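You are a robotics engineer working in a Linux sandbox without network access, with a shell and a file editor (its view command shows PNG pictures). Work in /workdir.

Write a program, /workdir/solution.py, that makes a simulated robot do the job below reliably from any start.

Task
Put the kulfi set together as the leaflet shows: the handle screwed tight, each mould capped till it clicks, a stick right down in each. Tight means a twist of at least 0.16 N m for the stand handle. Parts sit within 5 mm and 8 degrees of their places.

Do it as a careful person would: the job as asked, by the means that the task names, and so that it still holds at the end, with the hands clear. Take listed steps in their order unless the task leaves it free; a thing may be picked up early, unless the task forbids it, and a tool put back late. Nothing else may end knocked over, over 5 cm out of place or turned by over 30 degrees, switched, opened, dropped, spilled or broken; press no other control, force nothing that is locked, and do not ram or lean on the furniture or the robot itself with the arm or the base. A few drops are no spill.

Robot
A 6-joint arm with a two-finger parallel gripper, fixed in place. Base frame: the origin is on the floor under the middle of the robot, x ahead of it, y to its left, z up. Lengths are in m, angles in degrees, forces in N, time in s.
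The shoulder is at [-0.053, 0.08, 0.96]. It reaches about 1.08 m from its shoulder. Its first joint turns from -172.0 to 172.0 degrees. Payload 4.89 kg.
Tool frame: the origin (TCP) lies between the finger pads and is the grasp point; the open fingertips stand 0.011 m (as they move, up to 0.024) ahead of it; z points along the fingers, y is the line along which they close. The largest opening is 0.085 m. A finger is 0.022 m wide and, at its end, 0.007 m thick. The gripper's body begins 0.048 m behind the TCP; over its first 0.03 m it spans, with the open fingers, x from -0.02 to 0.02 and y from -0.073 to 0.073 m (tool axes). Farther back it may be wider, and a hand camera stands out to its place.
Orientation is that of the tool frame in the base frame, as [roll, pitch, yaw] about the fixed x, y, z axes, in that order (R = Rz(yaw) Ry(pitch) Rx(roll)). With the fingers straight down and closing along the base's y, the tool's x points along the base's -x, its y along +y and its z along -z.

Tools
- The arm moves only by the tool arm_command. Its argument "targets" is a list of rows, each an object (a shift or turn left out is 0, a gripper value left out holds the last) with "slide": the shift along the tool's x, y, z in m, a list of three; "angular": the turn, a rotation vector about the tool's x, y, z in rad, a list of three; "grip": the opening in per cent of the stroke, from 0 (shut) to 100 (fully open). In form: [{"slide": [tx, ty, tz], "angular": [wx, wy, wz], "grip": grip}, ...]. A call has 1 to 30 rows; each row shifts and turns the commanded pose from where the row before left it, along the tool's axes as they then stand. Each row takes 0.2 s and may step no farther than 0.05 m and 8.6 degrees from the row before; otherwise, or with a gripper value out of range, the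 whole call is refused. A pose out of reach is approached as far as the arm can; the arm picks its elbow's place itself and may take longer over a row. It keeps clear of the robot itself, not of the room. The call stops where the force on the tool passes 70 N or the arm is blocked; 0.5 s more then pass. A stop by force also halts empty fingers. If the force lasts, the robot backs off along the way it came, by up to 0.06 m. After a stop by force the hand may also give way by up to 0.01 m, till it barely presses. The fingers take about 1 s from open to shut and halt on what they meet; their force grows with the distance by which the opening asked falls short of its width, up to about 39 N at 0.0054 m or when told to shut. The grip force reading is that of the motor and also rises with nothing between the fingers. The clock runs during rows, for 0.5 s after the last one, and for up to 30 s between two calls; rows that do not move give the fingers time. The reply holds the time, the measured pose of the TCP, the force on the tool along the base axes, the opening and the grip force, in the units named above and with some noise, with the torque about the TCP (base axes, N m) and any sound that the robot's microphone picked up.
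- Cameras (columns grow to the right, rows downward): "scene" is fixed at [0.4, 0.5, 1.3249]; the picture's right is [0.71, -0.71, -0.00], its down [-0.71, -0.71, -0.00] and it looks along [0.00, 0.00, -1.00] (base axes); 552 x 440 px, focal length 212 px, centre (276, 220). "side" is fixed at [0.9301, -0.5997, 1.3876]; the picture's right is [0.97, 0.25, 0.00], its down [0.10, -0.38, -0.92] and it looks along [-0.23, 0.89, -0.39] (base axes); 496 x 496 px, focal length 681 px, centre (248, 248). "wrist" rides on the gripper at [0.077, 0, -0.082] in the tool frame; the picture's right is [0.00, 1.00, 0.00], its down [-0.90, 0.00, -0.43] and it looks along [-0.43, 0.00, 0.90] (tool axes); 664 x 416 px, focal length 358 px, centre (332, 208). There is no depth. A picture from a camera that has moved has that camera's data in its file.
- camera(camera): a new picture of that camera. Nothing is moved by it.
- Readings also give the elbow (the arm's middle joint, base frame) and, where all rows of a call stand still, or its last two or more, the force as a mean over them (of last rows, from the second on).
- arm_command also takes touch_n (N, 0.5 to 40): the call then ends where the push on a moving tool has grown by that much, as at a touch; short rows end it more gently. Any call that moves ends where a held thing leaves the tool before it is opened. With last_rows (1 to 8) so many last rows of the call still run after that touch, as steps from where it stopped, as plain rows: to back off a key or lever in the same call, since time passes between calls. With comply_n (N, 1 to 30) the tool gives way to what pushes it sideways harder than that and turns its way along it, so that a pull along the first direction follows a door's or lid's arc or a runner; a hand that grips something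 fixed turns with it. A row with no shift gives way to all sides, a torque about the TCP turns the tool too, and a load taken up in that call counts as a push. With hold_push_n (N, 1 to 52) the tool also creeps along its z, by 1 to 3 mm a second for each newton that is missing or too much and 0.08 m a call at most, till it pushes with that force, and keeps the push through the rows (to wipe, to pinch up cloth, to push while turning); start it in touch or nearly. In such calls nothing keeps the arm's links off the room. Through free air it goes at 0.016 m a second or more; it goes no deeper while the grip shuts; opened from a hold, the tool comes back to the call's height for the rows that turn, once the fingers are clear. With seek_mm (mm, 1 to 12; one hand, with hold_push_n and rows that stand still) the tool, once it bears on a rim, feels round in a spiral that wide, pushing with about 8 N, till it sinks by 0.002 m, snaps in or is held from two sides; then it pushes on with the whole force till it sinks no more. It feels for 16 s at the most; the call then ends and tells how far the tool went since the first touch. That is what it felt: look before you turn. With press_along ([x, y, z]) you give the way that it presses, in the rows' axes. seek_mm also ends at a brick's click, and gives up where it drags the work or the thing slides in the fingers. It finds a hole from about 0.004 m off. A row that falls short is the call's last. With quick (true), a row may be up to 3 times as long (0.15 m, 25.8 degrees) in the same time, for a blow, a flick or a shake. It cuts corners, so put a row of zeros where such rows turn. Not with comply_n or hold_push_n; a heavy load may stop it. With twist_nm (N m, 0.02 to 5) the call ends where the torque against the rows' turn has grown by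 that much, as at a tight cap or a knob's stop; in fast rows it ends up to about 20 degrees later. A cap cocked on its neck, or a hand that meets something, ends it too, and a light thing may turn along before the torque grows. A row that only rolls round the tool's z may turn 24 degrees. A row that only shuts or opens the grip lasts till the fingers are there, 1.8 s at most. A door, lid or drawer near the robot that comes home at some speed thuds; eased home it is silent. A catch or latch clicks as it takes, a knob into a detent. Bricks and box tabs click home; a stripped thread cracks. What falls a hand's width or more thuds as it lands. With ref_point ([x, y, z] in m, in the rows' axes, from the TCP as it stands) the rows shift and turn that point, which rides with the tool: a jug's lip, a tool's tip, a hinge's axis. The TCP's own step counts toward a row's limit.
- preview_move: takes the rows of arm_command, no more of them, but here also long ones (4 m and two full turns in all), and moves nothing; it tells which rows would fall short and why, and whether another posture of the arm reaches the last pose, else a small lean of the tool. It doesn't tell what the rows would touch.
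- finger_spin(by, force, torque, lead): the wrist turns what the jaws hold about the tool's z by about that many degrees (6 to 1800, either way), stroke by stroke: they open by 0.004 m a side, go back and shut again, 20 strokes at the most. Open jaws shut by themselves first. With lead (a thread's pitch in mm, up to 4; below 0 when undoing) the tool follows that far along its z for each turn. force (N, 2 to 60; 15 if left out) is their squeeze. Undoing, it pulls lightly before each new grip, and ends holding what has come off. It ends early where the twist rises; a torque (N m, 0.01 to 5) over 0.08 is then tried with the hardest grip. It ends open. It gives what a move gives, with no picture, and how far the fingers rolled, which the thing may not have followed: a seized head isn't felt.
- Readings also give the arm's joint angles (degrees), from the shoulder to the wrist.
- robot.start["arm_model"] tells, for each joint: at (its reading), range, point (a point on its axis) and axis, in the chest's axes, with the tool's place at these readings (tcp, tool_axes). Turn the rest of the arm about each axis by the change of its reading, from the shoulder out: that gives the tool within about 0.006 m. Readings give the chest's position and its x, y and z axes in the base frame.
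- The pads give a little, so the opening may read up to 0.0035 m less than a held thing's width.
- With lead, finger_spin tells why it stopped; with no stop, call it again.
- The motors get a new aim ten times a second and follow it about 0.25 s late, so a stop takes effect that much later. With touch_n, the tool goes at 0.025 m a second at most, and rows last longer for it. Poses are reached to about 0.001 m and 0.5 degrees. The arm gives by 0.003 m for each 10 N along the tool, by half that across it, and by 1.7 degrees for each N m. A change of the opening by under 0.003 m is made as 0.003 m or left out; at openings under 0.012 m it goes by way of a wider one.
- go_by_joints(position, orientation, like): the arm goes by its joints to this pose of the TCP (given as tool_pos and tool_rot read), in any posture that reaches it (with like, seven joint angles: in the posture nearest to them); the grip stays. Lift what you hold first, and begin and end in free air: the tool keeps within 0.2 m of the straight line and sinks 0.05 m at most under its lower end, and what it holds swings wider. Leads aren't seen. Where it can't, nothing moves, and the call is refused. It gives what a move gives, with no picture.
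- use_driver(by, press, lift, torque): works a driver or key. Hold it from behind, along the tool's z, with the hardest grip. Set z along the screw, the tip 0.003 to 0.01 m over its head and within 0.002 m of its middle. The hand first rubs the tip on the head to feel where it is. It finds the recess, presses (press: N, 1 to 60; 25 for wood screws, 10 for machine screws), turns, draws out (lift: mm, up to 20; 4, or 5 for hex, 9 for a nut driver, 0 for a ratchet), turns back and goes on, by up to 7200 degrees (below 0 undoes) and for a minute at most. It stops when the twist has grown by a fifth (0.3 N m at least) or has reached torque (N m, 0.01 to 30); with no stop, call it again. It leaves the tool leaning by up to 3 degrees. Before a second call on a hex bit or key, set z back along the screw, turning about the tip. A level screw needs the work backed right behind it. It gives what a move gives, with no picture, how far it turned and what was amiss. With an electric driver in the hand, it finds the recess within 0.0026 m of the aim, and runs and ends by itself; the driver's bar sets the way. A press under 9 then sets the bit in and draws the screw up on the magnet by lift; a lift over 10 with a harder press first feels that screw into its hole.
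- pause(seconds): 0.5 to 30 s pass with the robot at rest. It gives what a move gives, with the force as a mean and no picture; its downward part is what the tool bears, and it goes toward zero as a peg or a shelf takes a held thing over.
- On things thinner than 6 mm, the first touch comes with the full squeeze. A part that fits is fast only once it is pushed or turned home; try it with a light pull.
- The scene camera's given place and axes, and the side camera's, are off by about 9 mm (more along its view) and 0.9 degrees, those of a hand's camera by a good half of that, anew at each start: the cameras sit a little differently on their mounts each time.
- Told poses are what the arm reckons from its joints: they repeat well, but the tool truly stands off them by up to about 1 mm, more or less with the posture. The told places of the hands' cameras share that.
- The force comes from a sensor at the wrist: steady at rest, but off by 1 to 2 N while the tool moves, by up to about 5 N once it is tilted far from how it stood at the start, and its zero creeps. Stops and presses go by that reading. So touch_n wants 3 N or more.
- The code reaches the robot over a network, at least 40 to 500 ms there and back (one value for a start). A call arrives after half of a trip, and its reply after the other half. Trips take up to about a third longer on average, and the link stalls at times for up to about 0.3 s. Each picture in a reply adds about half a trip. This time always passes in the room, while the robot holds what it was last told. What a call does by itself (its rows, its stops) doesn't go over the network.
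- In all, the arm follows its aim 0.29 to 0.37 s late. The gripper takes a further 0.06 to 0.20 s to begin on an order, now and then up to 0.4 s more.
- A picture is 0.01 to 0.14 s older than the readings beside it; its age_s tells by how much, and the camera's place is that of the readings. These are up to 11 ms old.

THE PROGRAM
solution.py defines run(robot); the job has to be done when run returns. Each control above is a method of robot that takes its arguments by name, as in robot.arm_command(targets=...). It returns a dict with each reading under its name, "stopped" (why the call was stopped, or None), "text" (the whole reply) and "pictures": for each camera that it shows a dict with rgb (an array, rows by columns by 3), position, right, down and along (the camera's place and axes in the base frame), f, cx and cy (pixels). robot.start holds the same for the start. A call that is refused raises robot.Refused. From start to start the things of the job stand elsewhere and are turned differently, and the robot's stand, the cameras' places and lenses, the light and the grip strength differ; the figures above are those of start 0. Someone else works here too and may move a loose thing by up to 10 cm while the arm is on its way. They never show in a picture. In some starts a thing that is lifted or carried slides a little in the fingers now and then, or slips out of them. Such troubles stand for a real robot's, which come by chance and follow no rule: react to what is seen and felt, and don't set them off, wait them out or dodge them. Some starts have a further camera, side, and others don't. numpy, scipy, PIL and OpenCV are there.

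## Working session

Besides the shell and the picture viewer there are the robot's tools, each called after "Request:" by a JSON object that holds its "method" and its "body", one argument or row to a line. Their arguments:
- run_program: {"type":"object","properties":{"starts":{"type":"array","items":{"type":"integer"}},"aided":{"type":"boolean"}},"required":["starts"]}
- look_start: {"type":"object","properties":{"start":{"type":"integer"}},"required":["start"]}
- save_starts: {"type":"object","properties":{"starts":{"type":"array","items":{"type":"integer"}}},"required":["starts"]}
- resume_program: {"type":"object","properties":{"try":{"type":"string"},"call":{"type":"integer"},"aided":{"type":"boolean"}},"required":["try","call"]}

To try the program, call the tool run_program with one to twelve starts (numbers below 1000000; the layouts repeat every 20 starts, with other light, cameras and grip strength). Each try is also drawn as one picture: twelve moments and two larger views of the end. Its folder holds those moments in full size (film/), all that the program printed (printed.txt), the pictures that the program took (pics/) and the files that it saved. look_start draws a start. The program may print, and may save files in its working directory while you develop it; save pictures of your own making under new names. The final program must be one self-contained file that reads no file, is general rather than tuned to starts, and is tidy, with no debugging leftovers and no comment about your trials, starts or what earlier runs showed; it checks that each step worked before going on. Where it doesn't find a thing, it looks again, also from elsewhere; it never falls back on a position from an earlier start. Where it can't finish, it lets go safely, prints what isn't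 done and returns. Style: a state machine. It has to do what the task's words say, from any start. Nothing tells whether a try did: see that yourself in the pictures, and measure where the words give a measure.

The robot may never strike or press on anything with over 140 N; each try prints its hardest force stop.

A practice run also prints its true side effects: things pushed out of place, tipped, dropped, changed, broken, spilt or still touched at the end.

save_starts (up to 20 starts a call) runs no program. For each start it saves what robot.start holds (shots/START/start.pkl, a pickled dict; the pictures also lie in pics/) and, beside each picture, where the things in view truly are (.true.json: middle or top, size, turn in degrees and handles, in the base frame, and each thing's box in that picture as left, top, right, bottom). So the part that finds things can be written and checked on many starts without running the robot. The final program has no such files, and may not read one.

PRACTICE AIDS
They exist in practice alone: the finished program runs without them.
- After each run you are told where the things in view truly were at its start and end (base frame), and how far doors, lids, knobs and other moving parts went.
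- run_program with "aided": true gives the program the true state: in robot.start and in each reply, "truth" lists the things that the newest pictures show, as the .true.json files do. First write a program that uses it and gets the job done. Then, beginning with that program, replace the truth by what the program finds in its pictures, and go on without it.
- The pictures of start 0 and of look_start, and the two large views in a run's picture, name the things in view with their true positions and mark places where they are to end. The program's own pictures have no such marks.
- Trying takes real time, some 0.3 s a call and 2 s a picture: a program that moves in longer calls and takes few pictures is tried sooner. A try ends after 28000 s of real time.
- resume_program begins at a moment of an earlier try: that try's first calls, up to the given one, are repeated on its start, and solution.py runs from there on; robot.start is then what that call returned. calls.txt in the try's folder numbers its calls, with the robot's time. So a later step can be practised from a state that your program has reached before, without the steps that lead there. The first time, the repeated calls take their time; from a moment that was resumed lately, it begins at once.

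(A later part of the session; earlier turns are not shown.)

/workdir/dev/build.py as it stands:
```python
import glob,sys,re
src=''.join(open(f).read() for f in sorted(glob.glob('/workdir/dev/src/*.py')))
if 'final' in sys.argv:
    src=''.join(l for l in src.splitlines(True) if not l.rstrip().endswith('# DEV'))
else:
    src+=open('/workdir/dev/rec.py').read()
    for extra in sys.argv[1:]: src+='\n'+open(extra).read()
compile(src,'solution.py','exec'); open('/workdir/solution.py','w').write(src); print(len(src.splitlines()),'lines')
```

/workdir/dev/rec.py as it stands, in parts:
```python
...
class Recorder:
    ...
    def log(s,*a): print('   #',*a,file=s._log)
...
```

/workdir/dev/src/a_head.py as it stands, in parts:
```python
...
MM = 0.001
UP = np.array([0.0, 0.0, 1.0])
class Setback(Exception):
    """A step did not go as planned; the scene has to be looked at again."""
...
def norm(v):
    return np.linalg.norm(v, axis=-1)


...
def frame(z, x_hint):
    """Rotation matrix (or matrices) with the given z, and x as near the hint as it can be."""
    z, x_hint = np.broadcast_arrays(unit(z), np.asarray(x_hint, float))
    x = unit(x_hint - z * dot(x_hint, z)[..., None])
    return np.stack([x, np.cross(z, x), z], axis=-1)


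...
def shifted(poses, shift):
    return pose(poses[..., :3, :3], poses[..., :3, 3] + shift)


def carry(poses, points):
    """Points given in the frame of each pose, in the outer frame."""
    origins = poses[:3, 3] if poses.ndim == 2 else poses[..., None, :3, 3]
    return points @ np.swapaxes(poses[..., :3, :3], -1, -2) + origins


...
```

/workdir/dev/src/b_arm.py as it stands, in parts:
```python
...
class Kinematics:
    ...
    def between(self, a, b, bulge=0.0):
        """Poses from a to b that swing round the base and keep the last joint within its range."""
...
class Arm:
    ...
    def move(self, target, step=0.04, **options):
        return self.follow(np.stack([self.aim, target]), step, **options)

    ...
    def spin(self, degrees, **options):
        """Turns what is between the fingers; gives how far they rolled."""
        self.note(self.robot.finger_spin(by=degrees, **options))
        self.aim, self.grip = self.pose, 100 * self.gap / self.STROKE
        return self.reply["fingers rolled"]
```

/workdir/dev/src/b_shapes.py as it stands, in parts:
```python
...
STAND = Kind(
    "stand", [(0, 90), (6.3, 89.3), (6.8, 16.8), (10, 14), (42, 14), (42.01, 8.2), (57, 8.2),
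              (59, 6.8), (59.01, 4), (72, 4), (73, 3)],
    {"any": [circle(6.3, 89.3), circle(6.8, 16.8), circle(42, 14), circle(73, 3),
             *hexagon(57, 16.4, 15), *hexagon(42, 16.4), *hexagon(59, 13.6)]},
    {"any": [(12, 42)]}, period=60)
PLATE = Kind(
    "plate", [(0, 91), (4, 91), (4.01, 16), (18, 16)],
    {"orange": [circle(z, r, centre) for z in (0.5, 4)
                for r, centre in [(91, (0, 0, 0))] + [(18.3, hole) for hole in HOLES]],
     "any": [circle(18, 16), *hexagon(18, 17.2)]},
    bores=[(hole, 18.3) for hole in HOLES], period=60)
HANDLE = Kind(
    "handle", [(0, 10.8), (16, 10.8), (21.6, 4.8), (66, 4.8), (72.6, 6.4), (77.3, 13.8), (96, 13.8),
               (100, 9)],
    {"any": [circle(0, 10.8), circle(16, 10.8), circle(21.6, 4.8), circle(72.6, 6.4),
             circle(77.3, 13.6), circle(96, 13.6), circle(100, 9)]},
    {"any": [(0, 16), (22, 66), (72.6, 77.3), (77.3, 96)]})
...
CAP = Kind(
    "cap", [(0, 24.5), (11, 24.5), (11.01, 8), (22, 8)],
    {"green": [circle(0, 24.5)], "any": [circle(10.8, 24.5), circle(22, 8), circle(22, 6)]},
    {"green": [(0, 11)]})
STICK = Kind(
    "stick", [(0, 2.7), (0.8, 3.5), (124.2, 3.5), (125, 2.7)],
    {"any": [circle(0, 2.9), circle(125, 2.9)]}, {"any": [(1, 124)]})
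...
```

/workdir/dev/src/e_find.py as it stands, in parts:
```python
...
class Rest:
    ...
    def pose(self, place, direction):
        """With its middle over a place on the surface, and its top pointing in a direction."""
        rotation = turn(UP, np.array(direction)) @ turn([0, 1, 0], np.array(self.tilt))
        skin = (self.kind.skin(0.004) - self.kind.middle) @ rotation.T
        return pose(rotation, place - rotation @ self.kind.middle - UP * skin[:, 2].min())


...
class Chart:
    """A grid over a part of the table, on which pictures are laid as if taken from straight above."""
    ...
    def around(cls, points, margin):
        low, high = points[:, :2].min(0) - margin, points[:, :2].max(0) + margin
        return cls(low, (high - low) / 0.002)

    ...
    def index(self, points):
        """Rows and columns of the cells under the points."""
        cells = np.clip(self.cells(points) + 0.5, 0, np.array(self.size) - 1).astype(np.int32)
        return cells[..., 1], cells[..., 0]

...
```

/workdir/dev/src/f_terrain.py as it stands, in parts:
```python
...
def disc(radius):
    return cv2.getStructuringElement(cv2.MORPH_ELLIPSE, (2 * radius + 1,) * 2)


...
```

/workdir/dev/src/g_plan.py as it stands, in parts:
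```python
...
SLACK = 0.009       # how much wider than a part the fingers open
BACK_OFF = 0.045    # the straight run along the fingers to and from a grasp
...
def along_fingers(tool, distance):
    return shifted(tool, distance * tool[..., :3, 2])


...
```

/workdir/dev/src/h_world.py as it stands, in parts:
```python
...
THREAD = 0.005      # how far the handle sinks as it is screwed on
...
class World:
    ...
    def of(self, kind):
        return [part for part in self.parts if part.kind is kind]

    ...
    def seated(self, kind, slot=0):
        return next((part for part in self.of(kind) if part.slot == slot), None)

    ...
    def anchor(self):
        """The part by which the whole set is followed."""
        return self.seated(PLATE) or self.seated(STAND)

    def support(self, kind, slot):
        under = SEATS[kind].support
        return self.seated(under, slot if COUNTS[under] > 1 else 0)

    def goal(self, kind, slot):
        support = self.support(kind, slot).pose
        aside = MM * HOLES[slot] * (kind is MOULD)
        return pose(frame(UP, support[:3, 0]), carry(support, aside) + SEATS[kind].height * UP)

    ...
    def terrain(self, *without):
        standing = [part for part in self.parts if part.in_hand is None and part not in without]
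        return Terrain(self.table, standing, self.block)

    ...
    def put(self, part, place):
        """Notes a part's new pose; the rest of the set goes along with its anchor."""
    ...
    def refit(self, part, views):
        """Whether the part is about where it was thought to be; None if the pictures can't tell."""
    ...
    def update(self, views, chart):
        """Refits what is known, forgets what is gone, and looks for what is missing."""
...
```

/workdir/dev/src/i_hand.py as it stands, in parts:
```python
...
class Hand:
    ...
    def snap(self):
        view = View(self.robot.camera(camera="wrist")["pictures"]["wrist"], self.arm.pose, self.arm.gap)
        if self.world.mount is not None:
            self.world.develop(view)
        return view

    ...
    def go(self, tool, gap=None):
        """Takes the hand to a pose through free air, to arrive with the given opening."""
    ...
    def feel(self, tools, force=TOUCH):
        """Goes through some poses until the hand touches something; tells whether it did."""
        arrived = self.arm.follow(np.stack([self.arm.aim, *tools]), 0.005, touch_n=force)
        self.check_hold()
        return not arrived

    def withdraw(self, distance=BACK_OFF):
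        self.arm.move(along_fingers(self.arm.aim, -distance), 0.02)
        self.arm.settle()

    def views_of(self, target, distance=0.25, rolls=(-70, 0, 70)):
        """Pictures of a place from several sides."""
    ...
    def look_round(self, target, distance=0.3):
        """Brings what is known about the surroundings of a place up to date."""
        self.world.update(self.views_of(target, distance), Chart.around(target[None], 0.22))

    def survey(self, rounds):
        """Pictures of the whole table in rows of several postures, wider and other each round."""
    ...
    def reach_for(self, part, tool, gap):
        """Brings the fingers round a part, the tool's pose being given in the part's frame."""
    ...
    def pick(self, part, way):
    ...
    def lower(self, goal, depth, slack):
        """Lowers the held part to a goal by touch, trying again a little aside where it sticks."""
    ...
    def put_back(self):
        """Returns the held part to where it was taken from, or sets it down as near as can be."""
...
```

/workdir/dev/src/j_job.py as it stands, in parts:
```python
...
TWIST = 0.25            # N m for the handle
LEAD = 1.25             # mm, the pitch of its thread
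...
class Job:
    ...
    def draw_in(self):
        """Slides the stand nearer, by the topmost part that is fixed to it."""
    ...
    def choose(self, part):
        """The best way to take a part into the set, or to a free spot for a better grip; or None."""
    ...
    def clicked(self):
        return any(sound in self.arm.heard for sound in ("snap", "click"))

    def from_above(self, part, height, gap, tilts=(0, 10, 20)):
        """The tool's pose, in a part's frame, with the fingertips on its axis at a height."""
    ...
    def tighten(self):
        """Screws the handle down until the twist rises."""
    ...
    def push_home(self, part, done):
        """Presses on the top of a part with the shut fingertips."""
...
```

View /workdir/v/s.png

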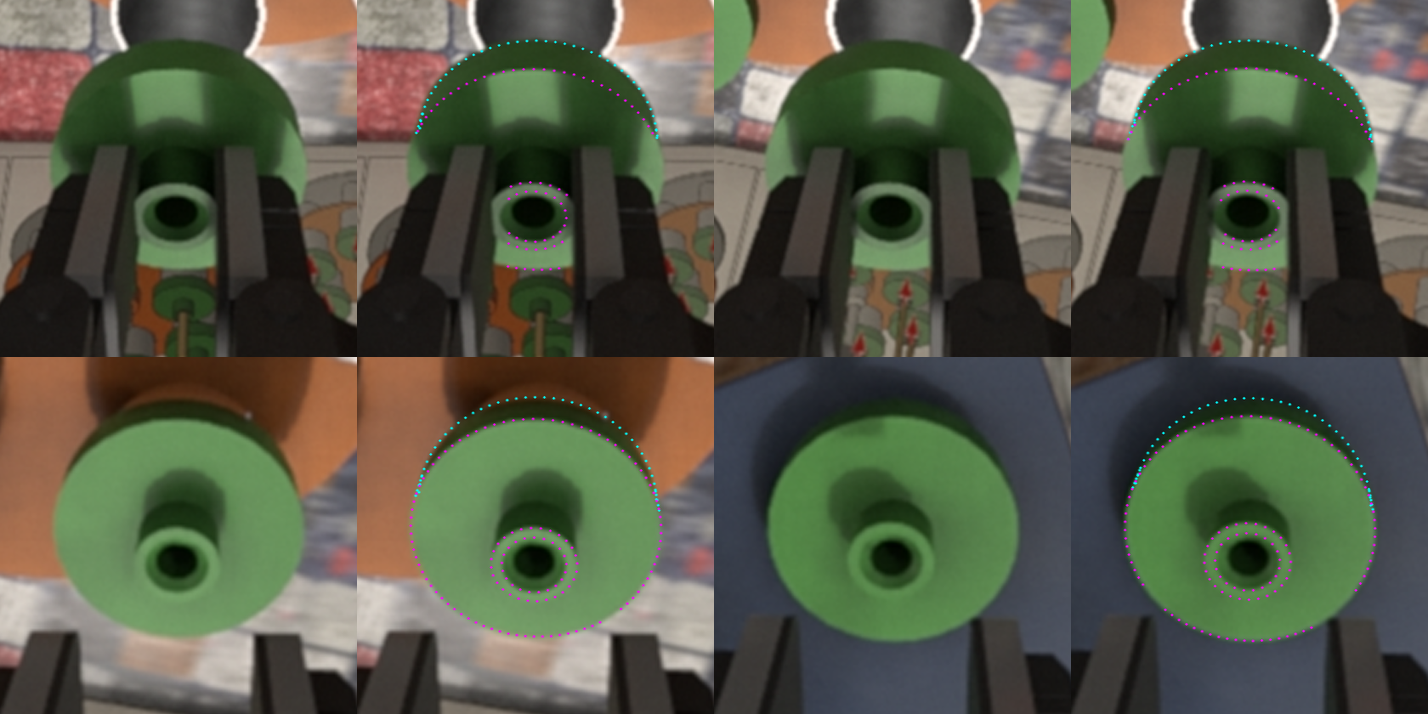

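```bash
cd /workdir/dev; cat > ed.py <<'E'
class Ed:
    def __init__(s,name):
        import glob; s.p=glob.glob(f'/workdir/dev/src/*{name}.py')[0]; s.t=open(s.p).read()
    def rep(s,a,b,n=1):
        assert s.t.count(a)>=1 and (n is None or s.t.count(a)==n),(s.p,s.t.count(a),a[:70]); s.t=s.t.replace(a,b); return s
    def cut(s,a,b,new):
        i=s.t.index(a); j=s.t.index(b,i+1) if b else len(s.t); s.t=s.t[:i]+new+s.t[j:]; return s
    def __enter__(s): return s
    def __exit__(s,e,*a):
        if e is None: open(s.p,'w').write(s.t)
E
python - <<'E'
from ed import Ed
with Ed('head') as e:
    e.rep('''    """A step did not go as planned; the scene has to be looked at again."""
''','''    """A step did not go as planned; the scene, and above all the doubtful part, needs a new look."""

    def __init__(self, message, doubtful=None):
        super().__init__(message)
        self.doubtful = doubtful
''')
with Ed('arm') as e:
    e.rep('''        links = np.stack([centre, outer, inner, 0.75 * inner + 0.25 * elbow], -2)
''','''        links = np.stack([centre, (centre + outer) / 2, outer, (outer + inner) / 2, inner,
                          0.85 * inner + 0.15 * elbow, 0.7 * inner + 0.3 * elbow], -2)
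''')
    e.rep('''        self.stopped = reply["stopped"]
''','''        self.stopped = next((key for key in reply if "leant" in key), reply["stopped"])
''')
    e.rep('''        self.aim, self.grip = self.pose, 100 * self.gap / self.STROKE''','''        self.aim, self.grip = self.pose, min(100.0, 100 * self.gap / self.STROKE)''')
with Ed('terrain') as e:
    e.rep('''        self.maps = []
''','''        coarse = np.float32(cv2.dilate(heights, disc(4))[::5, ::5])
        self.link_floor = self.height + MM * np.max(
            [cv2.dilate(coarse, disc(radius // 5)) + rise for radius, rise in self.LINK], 0)
        self.maps = []
''')
    e.rep('''    MARGINS = np.array([1, 2, 4, 8, 15])    # mm
''','''    MARGINS = np.array([1, 2, 4, 8, 15])        # mm
    LINK = ((35, 78), (55, 66), (70, 45))       # mm beside and below the middle of the arm's links
''')
    e.rep('''    def room(self, tools, body):''','''    def passes(self, links):
        """Whether the arm's links, given by points along their middles, stay clear."""
        rows, columns = self.chart.index(links)
        return np.all(links[..., 2] > self.link_floor[rows // 5, columns // 5], -1)

    def room(self, tools, body):''')
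with Ed('plan') as e:
    e.rep('''below zero also where the wrist would come down near the table."""''','''below zero also where the wrist would touch something."""''')
    e.rep("np.where(links[..., 2].min(-1) > self.terrain.height + 0.1, spare, -1)","np.where(self.terrain.passes(links), spare, -1)")
with Ed('world') as e:
    e.rep('''        if score is None:
            return None
        if score >= rest.least:
            self.put(part, place)
        return score >= rest.least
''','''        if score is None or 0.6 * rest.least < score < rest.least:
            return None
        if score >= rest.least:
            self.put(part, place)
        return bool(score >= rest.least)
''')
    e.rep("((1.5, 0.4, 0.7, 0.5, 2, 1.5), (3, 0.4, 5, 1, 8, 4))","((1.5, 0.4, 1.5, 0.5, 2, 1.5), (3, 0.4, 5, 1, 8, 4))")
    e.rep("def update(self, views, chart):","def update(self, views, chart, doubtful=None):")
    e.rep('''            if part.slot is None and self.refit(part, views) is False:''','''            if (part.slot is None or part is doubtful) and self.refit(part, views) is False:''')
    e.rep('''        score is None''','''        score is None''',None) if False else None
with Ed('hand') as e:
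    e.cut("    def look_round(","    def survey(",'''    def look_round(self, target, doubtful=None):
        """Brings what is known about the surroundings of a place up to date."""
        self.world.update(self.views_of(target, 0.3), Chart.around(target[None], 0.22), doubtful)

    def confirm(self, part, views, leeway=0.006):
        """Refits a part, and makes sure that it has not gone or moved far."""
        expected = part.middle
        if self.world.refit(part, views) is False or norm(part.middle - expected) > leeway:
            raise Setback(f"the {part.kind.name} is not where it was", part)

''')
    e.cut("    def reach_for(","    def grasp(",'''    def reach_for(self, part, tool, gap):
        """Brings the fingers round a part, the tool's pose being given in the part's frame."""
        self.go(along_fingers(part.pose @ tool, -BACK_OFF), gap)
        self.confirm(part, [self.snap()])
        grasp = part.pose @ tool
        self.feel([along_fingers(grasp, 0.01 - BACK_OFF), grasp], 4)
        LOG("reached", part.kind.name, (self.arm.pose - grasp)[:3, 3] / MM)  # DEV
        try:
            if (self.arm.pose - grasp)[2, 3] > (0.003 if part.pose[2, 2] > 0.5 else 0.006):
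                raise Setback(f"the fingers met something on the way to the {part.kind.name}", part)
            self.confirm(part, [self.snap()], 0.004)
        except Setback:
            self.withdraw()
            raise

''')
    e.rep('''as they should")''','''as they should", part)''')
    e.rep('''"""Holds the part over its end pose and sees how the two lie; gives the pose in between."""''','''"""Holds the part over its end pose, and sees how it and its support lie."""''')
    e.cut("            expected = support.middle","    def lower(",'''            self.confirm(support, [view])

''')
    e.rep("np.arange(0.004, 0.03, 0.003)","np.arange(0.006, 0.055, 0.005)").rep("self.arm.move(shifted(start, -depth * UP), 0.003)","self.arm.move(shifted(start, -depth * UP), 0.005)")
    e.rep("self.arm.move(shifted(start, -0.001 * UP), 0.005)","self.arm.move(shifted(start, -0.001 * UP), 0.01)")
with Ed('job') as e:
    e.rep('''        self.focus = None                       # the place that the hand is working at
''','''        self.doubtful = None                    # the part that the last setback was about
''')
    e.rep('''                self.setbacks += 1
''','''                self.setbacks += 1
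                self.doubtful = getattr(trouble, "doubtful", None)
''')
    e.cut("        if self.world.anchor and not self.world.seated(PLATE):\n            self.study_stand()\n\n    def study_stand","    def draw_in(",'''        self.study_stand()

    def study_stand(self):
        """The hexagon on the stand's post only shows from close by."""
        stand = self.world.anchor
        if stand and stand.kind is STAND:
            self.hand.confirm(stand, self.hand.views_of(stand.middle + 0.02 * UP, 0.17, (-80, 0, 80)))

    def recover(self):
        """Empties the hand and looks at the place of the trouble; a doubtful loose part is sought anew."""
        world, hand, doubtful = self.world, self.hand, self.doubtful
        place = doubtful.middle if doubtful else self.arm.pose[:3, 3] * [1, 1, 0] + world.height * UP
        if hand.held:
            hand.put_back()
        if doubtful in world.parts and doubtful.slot is None:
            world.parts.remove(doubtful)
        if world.table:
            hand.look_round(place, doubtful)
            if world.anchor and norm(world.anchor.middle - place) < 0.2:
                self.study_stand()

''')
    e.rep("        self.focus = top.middle\n","")
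    e.rep('''raise Setback("the stand is out of reach")''','''raise Setback("the stand is out of reach", top)''')
    e.rep('''        hand.withdraw()
        self.recover()
''','''        hand.withdraw()
        hand.confirm(world.anchor, hand.views_of(world.anchor.middle, 0.18, (-80, 0, 80)), 0.01)
''')
    e.cut("        self.focus = parts[0].middle","            way = self.choose(part)",'''        for part in parts:
            if part.pose[2, 2] < 0.995:
                hand.confirm(part, hand.views_of(part.middle, 0.22, (-60, 60)), 0.015)
''')
    e.rep('''was found")
''','''was found", parts[0])
''')
    e.rep("        self.focus = part.middle\n        hand.pick(part, way)\n        self.focus = carry(way.end, kind.middle)\n","        hand.pick(part, way)\n")
    e.rep("            hand.look_round(part.middle, 0.22)\n","")
    e.cut("        if world.refit(part, [hand.snap()]) is False and","    def clicked(",'''        if not world.refit(part, [hand.snap()]):
            hand.confirm(part, hand.views_of(part.middle))

''')
    e.rep('''from above")''','''from above", part)''')
    e.cut("    def tighten(","    def push_home(",'''    def tighten(self):
        """Screws the handle down until the twist rises, and sees that it has sunk."""
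        world, hand, handle = self.world, self.hand, self.world.seated(HANDLE)
        hand.reach_for(handle, self.from_above(handle, 0.079, HANDLE.width, (0,)), HANDLE.width + SLACK)
        for _ in range(4):
            self.arm.spin(720, force=15, torque=TWIST, lead=LEAD)
            if self.arm.stopped:
                break
        tight = "torque" in (self.arm.stopped or "")
        hand.withdraw()
        views = hand.views_of(handle.middle, 0.2, (-70, 70))
        hand.confirm(world.anchor, views)
        handle.pose = shifted(world.goal(HANDLE, 0), -THREAD / 2 * UP)
        hand.confirm(handle, views)
        sunk = (world.goal(HANDLE, 0) - handle.pose)[2, 3]
        LOG("sunk", sunk, tight)  # DEV
        if not tight or sunk < THREAD / 2:
            raise Setback("the handle did not screw down tight", handle)
        handle.fast = True

''')
    e.rep("        self.focus = part.middle\n        self.hand.reach_for(part, self.from_above(part, part.kind.length","        self.hand.reach_for(part, self.from_above(part, part.kind.length")
    e.cut("        self.focus = world.anchor.middle + 0.06","        self.checked = True",'''        views = self.hand.views_of(world.anchor.middle + 0.06 * UP, 0.28)
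        for part in [world.anchor] + world.of(CAP) + world.of(STICK):
            self.hand.confirm(part, views)
''')
with Ed('arm') as e:
    e.rep('''between the fingers; gives how far they rolled."""''','''between the fingers, stroke by stroke."""''').rep('''        return self.reply["fingers rolled"]\n''','')
E
grep -n focus src/*; export OMP_NUM_THREADS=1 OPENBLAS_NUM_THREADS=1; (python t13.py 'range(100,110)' > /tmp/a.txt 2>&1) &  ( python t13.py 'range(110,120)' > /tmp/b.txt 2>&1); wait; cat /tmp/a.txt /tmp/b.txt | cut -c1-220; python build.py
```

```text
100 r0.84 | handle c3.4  w10 p70 t18>70 s0.00 | mould c8.9 STAGE84 w42 p110 t26>26 s0.00 | mould c2.6  w42 p35 t49>35 s0.00 13s
101 r0.82 | handle c10.3 STAGE88 w28 p105 t16>17 s0.21 | handle c2.7  w10 p50 t38>50 s0.00 | mould c4.2  w42 p70 t14>70 s0.00 27s
102 r0.89 | handle c2.5  w28 p50 t33>50 s0.10 | mould c4.6  w42 p10 t10>10 s0.00 | cap c15.3 STAGE89 w49 p120 t42>31 s0.00 | cap c6.6  w49 p45 t45>45 s0.00 11s
103 r0.79 | handle c3.5  w28 p75 t10>75 s0.11 | mould c3.0  w42 p60 t24>60 s0.00 10s
104 r0.68 | mould c2.9  w42 p55 t29>55 s0.00 8s
105 r0.81 | handle c8.4  w10 p75 t19>75 s0.31 28s
106 r0.78 | handle c3.5  w10 p75 t14>75 s0.10 | mould c3.9  w42 p70 t14>70 s0.00 10s
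107 r0.71 | handle c3.9  w28 p80 t8>80 s0.00 | mould c3.6  w42 p70 t14>70 s0.00 7s
108 r0.91 | handle NONE r0.97 d-46 | mould c4.1  w42 p10 t10>10 s0.00 28s
109 r0.71 | handle c2.8  w10 p50 t38>50 s0.00 9s
110 r0.74 | handle c3.4  w10 p70 t13>70 s0.10 12s
111 r0.74 | handle c4.6  w10 p70 t25>70 s0.31 | mould c4.9  w42 p75 t11>75 s0.10 11s
112 r0.82 | handle c8.5 STAGE88 w28 p105 t17>17 s0.00 | handle c2.7  w10 p50 t38>50 s0.00 | mould c2.9  w42 p55 t29>55 s0.00 | mould c2.6  w42 p35 t49>35 s0.00 33s
113 r0.74 | handle c14.0 STAGE88 w10 p105 t29>17 s0.41 | handle c2.7  w10 p45 t43>45 s0.00 29s
114 r0.72 | handle c9.7  w10 p80 t19>80 s0.31 31s
115 r0.80 | handle c3.4  w28 p70 t24>70 s0.00 | mould c10.8 STAGE84 w42 p115 t31>31 s0.00 | mould c2.9  w42 p55 t29>55 s0.00 14s
116 r0.86 | handle c9.3 STAGE88 w22 p95 t6>7 s0.00 | handle c2.7  w28 p45 t43>45 s0.00 | mould c4.1  w42 p10 t10>10 s0.00 31s
117 r0.80 | handle c2.7  w10 p50 t33>50 s0.10 | mould c9.0 STAGE84 w42 p95 t11>11 s0.00 | mould c2.6  w42 p35 t49>35 s0.00 15s
118 r0.78 | handle c7.6  w10 p75 t22>75 s0.31 | mould c8.0  w42 p85 t6>85 s0.10 31s
119 r0.71 | handle c3.7  w10 p75 t7>75 s0.00 12s
1853 lines
```

Request:
{"method": "run_program", "body": {
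  "starts": [122],
  "aided": true
}}

```text
start 122: the program ran to its end; ended at 919 s after 463 calls; force stops 0; side effects: none; picture: runs/012_start122/film.png
truly, at the start (base frame, m): kulfi stand middle [0.494, 0.773, 0.796], turned -140.0 degrees; mould plate middle [0.117, 0.976, 0.784], turned -178.0 degrees; kulfi mould middle [0.614, 0.416, 0.805], turned -115.0 degrees; bamboo stick middle [0.221, 0.808, 0.83], turned -47.0 degrees; kulfi mould middle [0.689, 0.489, 0.805], turned -46.0 degrees; bamboo stick middle [0.25, 0.835, 0.83], turned -47.0 degrees; kulfi mould middle [0.741, 0.54, 0.805], turned -46.0 degrees; bamboo stick middle [0.279, 0.862, 0.83], turned -47.0 degrees; kulfi mould middle [0.689, 0.386, 0.805], turned -46.0 degrees; bamboo stick middle [0.247, 0.78, 0.83], turned -47.0 degrees; kulfi mould middle [0.741, 0.436, 0.805], turned -46.0 degrees; bamboo stick middle [0.276, 0.807, 0.83], turned -47.0 degrees; kulfi mould middle [0.833, 0.489, 0.805], turned -130.0 degrees; bamboo stick middle [0.305, 0.834, 0.83], turned -47.0 degrees; stand handle middle [0.374, 0.921, 0.778], turned 108.0 degrees; mould cap middle [0.499, 0.519, 0.778], turned 28.0 degrees
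truly, at the end (base frame, m): kulfi stand middle [0.482, 0.753, 0.796], turned -138.0 degrees; mould plate middle [0.482, 0.753, 0.811], turned 101.0 degrees; kulfi mould middle [0.419, 0.774, 0.804], turned -114.0 degrees; bamboo stick middle [0.432, 0.709, 0.833], turned -66.0 degrees; kulfi mould middle [0.469, 0.817, 0.804], turned -52.0 degrees; bamboo stick middle [0.493, 0.687, 0.833], turned -52.0 degrees; kulfi mould middle [0.494, 0.687, 0.804], turned -17.0 degrees; bamboo stick middle [0.545, 0.731, 0.833], turned -18.0 degrees; kulfi mould middle [0.432, 0.709, 0.804], turned 146.0 degrees; bamboo stick middle [0.42, 0.773, 0.833], turned -113.0 degrees; kulfi mould middle [0.544, 0.732, 0.804], turned -53.0 degrees; bamboo stick middle [0.469, 0.816, 0.834], turned -42.0 degrees; kulfi mould middle [0.531, 0.796, 0.804], turned -88.0 degrees; bamboo stick middle [0.531, 0.796, 0.834], turned -53.0 degrees; stand handle middle [0.482, 0.753, 0.87], turned -91.0 degrees; mould cap middle [0.544, 0.732, 0.845], turned -69.0 degrees
mould: the mould is not where it was
The kulfi set is put together.
```

```bash
cd /workdir/dev; cat > brief.py <<'E'
"short account of a run's log"
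import sys,glob,re,numpy as np
for d in sorted(glob.glob(f'/workdir/runs/{sys.argv[1]}*')):
    L=open(d+'/log.txt').read().splitlines(); print('==',d[14:]); line=''; n=0; state=''
    def nums(s): return [float(x) for x in re.findall(r'-?\d+\.?\d*(?:e-?\d+)?',s)]
    for l in L:
        if not l.startswith('   #'):
            n=int(l.split()[0])
            if 'leant' in l or 'thud' in l or 'crack' in l or 'left' in l: line+=f' !!{n}:{l[-90:]}'
            if l.endswith('snap'): line+=' snap%.0f'%nums(l.split(' F ')[1])[2]
            continue
        w=l.split()[1:]
        if w[0]=='STATE':
            if line: print(line)
            state=w[1]; line=f'{n} {state}'
        elif w[0]=='way':
            v=nums(l); line+=f' c{v[3]:.1f} s{l.split("slot ")[1][:1]} w{v[-4]*1000:.0f} p{v[-3]:.0f} t{v[-2]:.0f}>{v[-1]:.0f}'
        elif w[0]=='refit':
            if w[4]=='None': line+=' ?' if w[3]=='1' else ''; continue
            v=nums(l.split(w[4],1)[1]); sc=float(w[4]); mv=np.linalg.norm(v[:3])
            if state not in('SURVEY','RECOVER','CHECK') or sc<.42 or mv>2: line+=f' {w[1][:2]}{sc*100:.0f}'+(f'/{mv:.0f}' if mv>1.5 else '')
        elif w[0]=='held':
            v=nums(l); line+=f' H{max(v[:2])*100:.0f}'+(f'/{np.linalg.norm(v[2:5]):.0f}mm' if np.linalg.norm(v[2:5])>2 else '')+(f'/{np.linalg.norm(v[5:7]):.0f}dg' if np.linalg.norm(v[5:7])>2 else '')
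        elif w[0]=='reached': v=nums(l); line+=f' R{v[2]:.0f}' if abs(v[2])>1.5 else ''
        elif w[0]=='lowered': v=nums(l); line+=f' L{v[-1]:.1f}'+('' if 'True' in l else 'untouched')
        elif w[0]=='search':
            m=re.findall(r'\(([\d.]+), (\d+), array',l); line+=f' [{w[1]} {w[2]}:'+','.join(f'{float(a)*100:.0f}'+(f'@{b}' if int(b)>20 else '') for a,b in m)+']'
        elif w[0]=='calibrated': line+=f' h{float(w[1]):.4f}'
        elif w[0]=='busy': pass
        else: line+=' <'+' '.join(w)[:150]+'>'
    print(line)
E
python brief.py 012
```

```text
== 012_start122
0 SURVEY h0.7597 [stand 1:25] pl4/5 [plate 1:25] [handle 1:14@82] [mould 6:24,23,22,20,20,20] [cap 6:17,16,14,13,12,12] [stick 6:21,21,18,16,15,15]
46 DRAW_IN st64 st61 st61/4
64 PLATE pl68 c2.7 s0 w32 p30 t21>30 pl73 pl63 H65 st51 L0.3 pl73
86 HANDLE ha51/4 c2.4 s0 w28 p50 t32>50 ha43 ha44 H51 pl69 L-0.5 ha55
108 TIGHTEN ha60 ha57 pl70 ha57/3 <sunk 0.005113361116544701 True>
122 MOULD c2.7 s3 w42 p35 t35>35 mo70 mo63 H69 pl64 L0.6 mo76
139 MOULD c2.8 s0 w42 p5 t5>5 mo82 mo74 H74 pl65 L0.1 mo74
155 MOULD c2.8 s4 w42 p5 t5>5 mo83 mo79 H77 pl64 L0.4 mo81
171 MOULD c3.1 s1 w42 p5 t5>5 mo81 mo74 H77 pl54 L0.0 mo83
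187 MOULD c3.6 s2 w42 p15 t15>15 mo12/4 <SETBACK the mould is not where it was>
191 RECOVER [mould 1:12@84,3]
199 MOULD mo52 c3.8 s5 w42 p35 t49>35 mo42 mo44 H67 pl62 L0.4 mo75
221 MOULD c3.6 s2 w42 p15 t15>15 mo80 mo65 H79 pl49 L0.5 mo72
236 CAP c2.1 s2 w16 p10 t11>10 ca71 ca67 H63 mo68 L1.0 snap28 ca57
258 CAP c1.7 s3 w16 p10 t11>10 ca70 ca67 H64 mo69 L5.8 snap1 L-0.5 ca57
276 CAP ca66 c1.1 s1 w16 p5 t12>5 ca65 ca61 H65 mo65 L1.8 snap17 ca60
300 CAP c0.8 s4 w16 p0 t2>0 ca69 ca67 H47 mo78 L0.9 snap16 ca61
319 CAP c0.8 s0 w16 p0 t1>0 ca69 ca68 H60 mo74 L1.1 snap20 ca60
338 CAP c0.8 s5 w16 p0 t2>0 ca72 ca65 H61 mo76 L0.9 snap18 ca67
356 STICK c1.8 s2 w7 p20 t20>20 st53 st53 H79 ca60 L0.1 st59/2
373 STICK c1.8 s3 w7 p20 t20>20 st55 st55 H76 ca57 L-0.5 st59
388 STICK c1.4 s1 w7 p15 t15>15 st52 st56 H68 ca59 L-0.7 st59
405 STICK c0.8 s4 w7 p5 t5>5 st48 st49 H71 ca59 L-0.2 st63
421 STICK c0.9 s0 w7 p5 t5>5 st72 st72 H70 ca60 L-0.4 st70
437 STICK c0.8 s5 w7 p0 t0>0 st56 st58 H76 ca60 L-0.5 st65
452 CHECK
```

```bash
cd /workdir/dev; ls; wc -l src/*; ls ../runs
```

```text
ba.py
base0.py
base1.py
brief.py
build.py
crop.py
data.py
e1.py
e2.py
e3.py
e4.py
e5.py
e6.py
e7.py
ed.py
fits.pkl
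lib.py
m1.py
m2.py
m3.py
m4.py
mont.py
rec.py
rect.py
src
t1.py
t10.py
t11.py
t12.py
t13.py
t14.py
t15.py
t16.py
t17.py
t2.py
t3.py
t4.py
t5.py
t6.py
t7.py
t8.py
t9.py
  100 src/a_head.py
  170 src/b_arm.py
  143 src/b_shapes.py
  149 src/c_view.py
  103 src/d_fit.py
  152 src/e_find.py
  148 src/f_terrain.py
  186 src/g_plan.py
  208 src/h_world.py
  232 src/i_hand.py
  237 src/j_job.py
 1828 total
002_start0
003_start0
004_start0
005_start0
006_start4
007_start4
008_start13
008_start8
009_start100
009_start101
009_start102
009_start103
009_start104
009_start105
009_start106
009_start107
009_start108
009_start109
010_start110
010_start111
010_start112
010_start113
010_start114
010_start115
010_start116
010_start117
010_start118
010_start119
011_start120
012_start122
```

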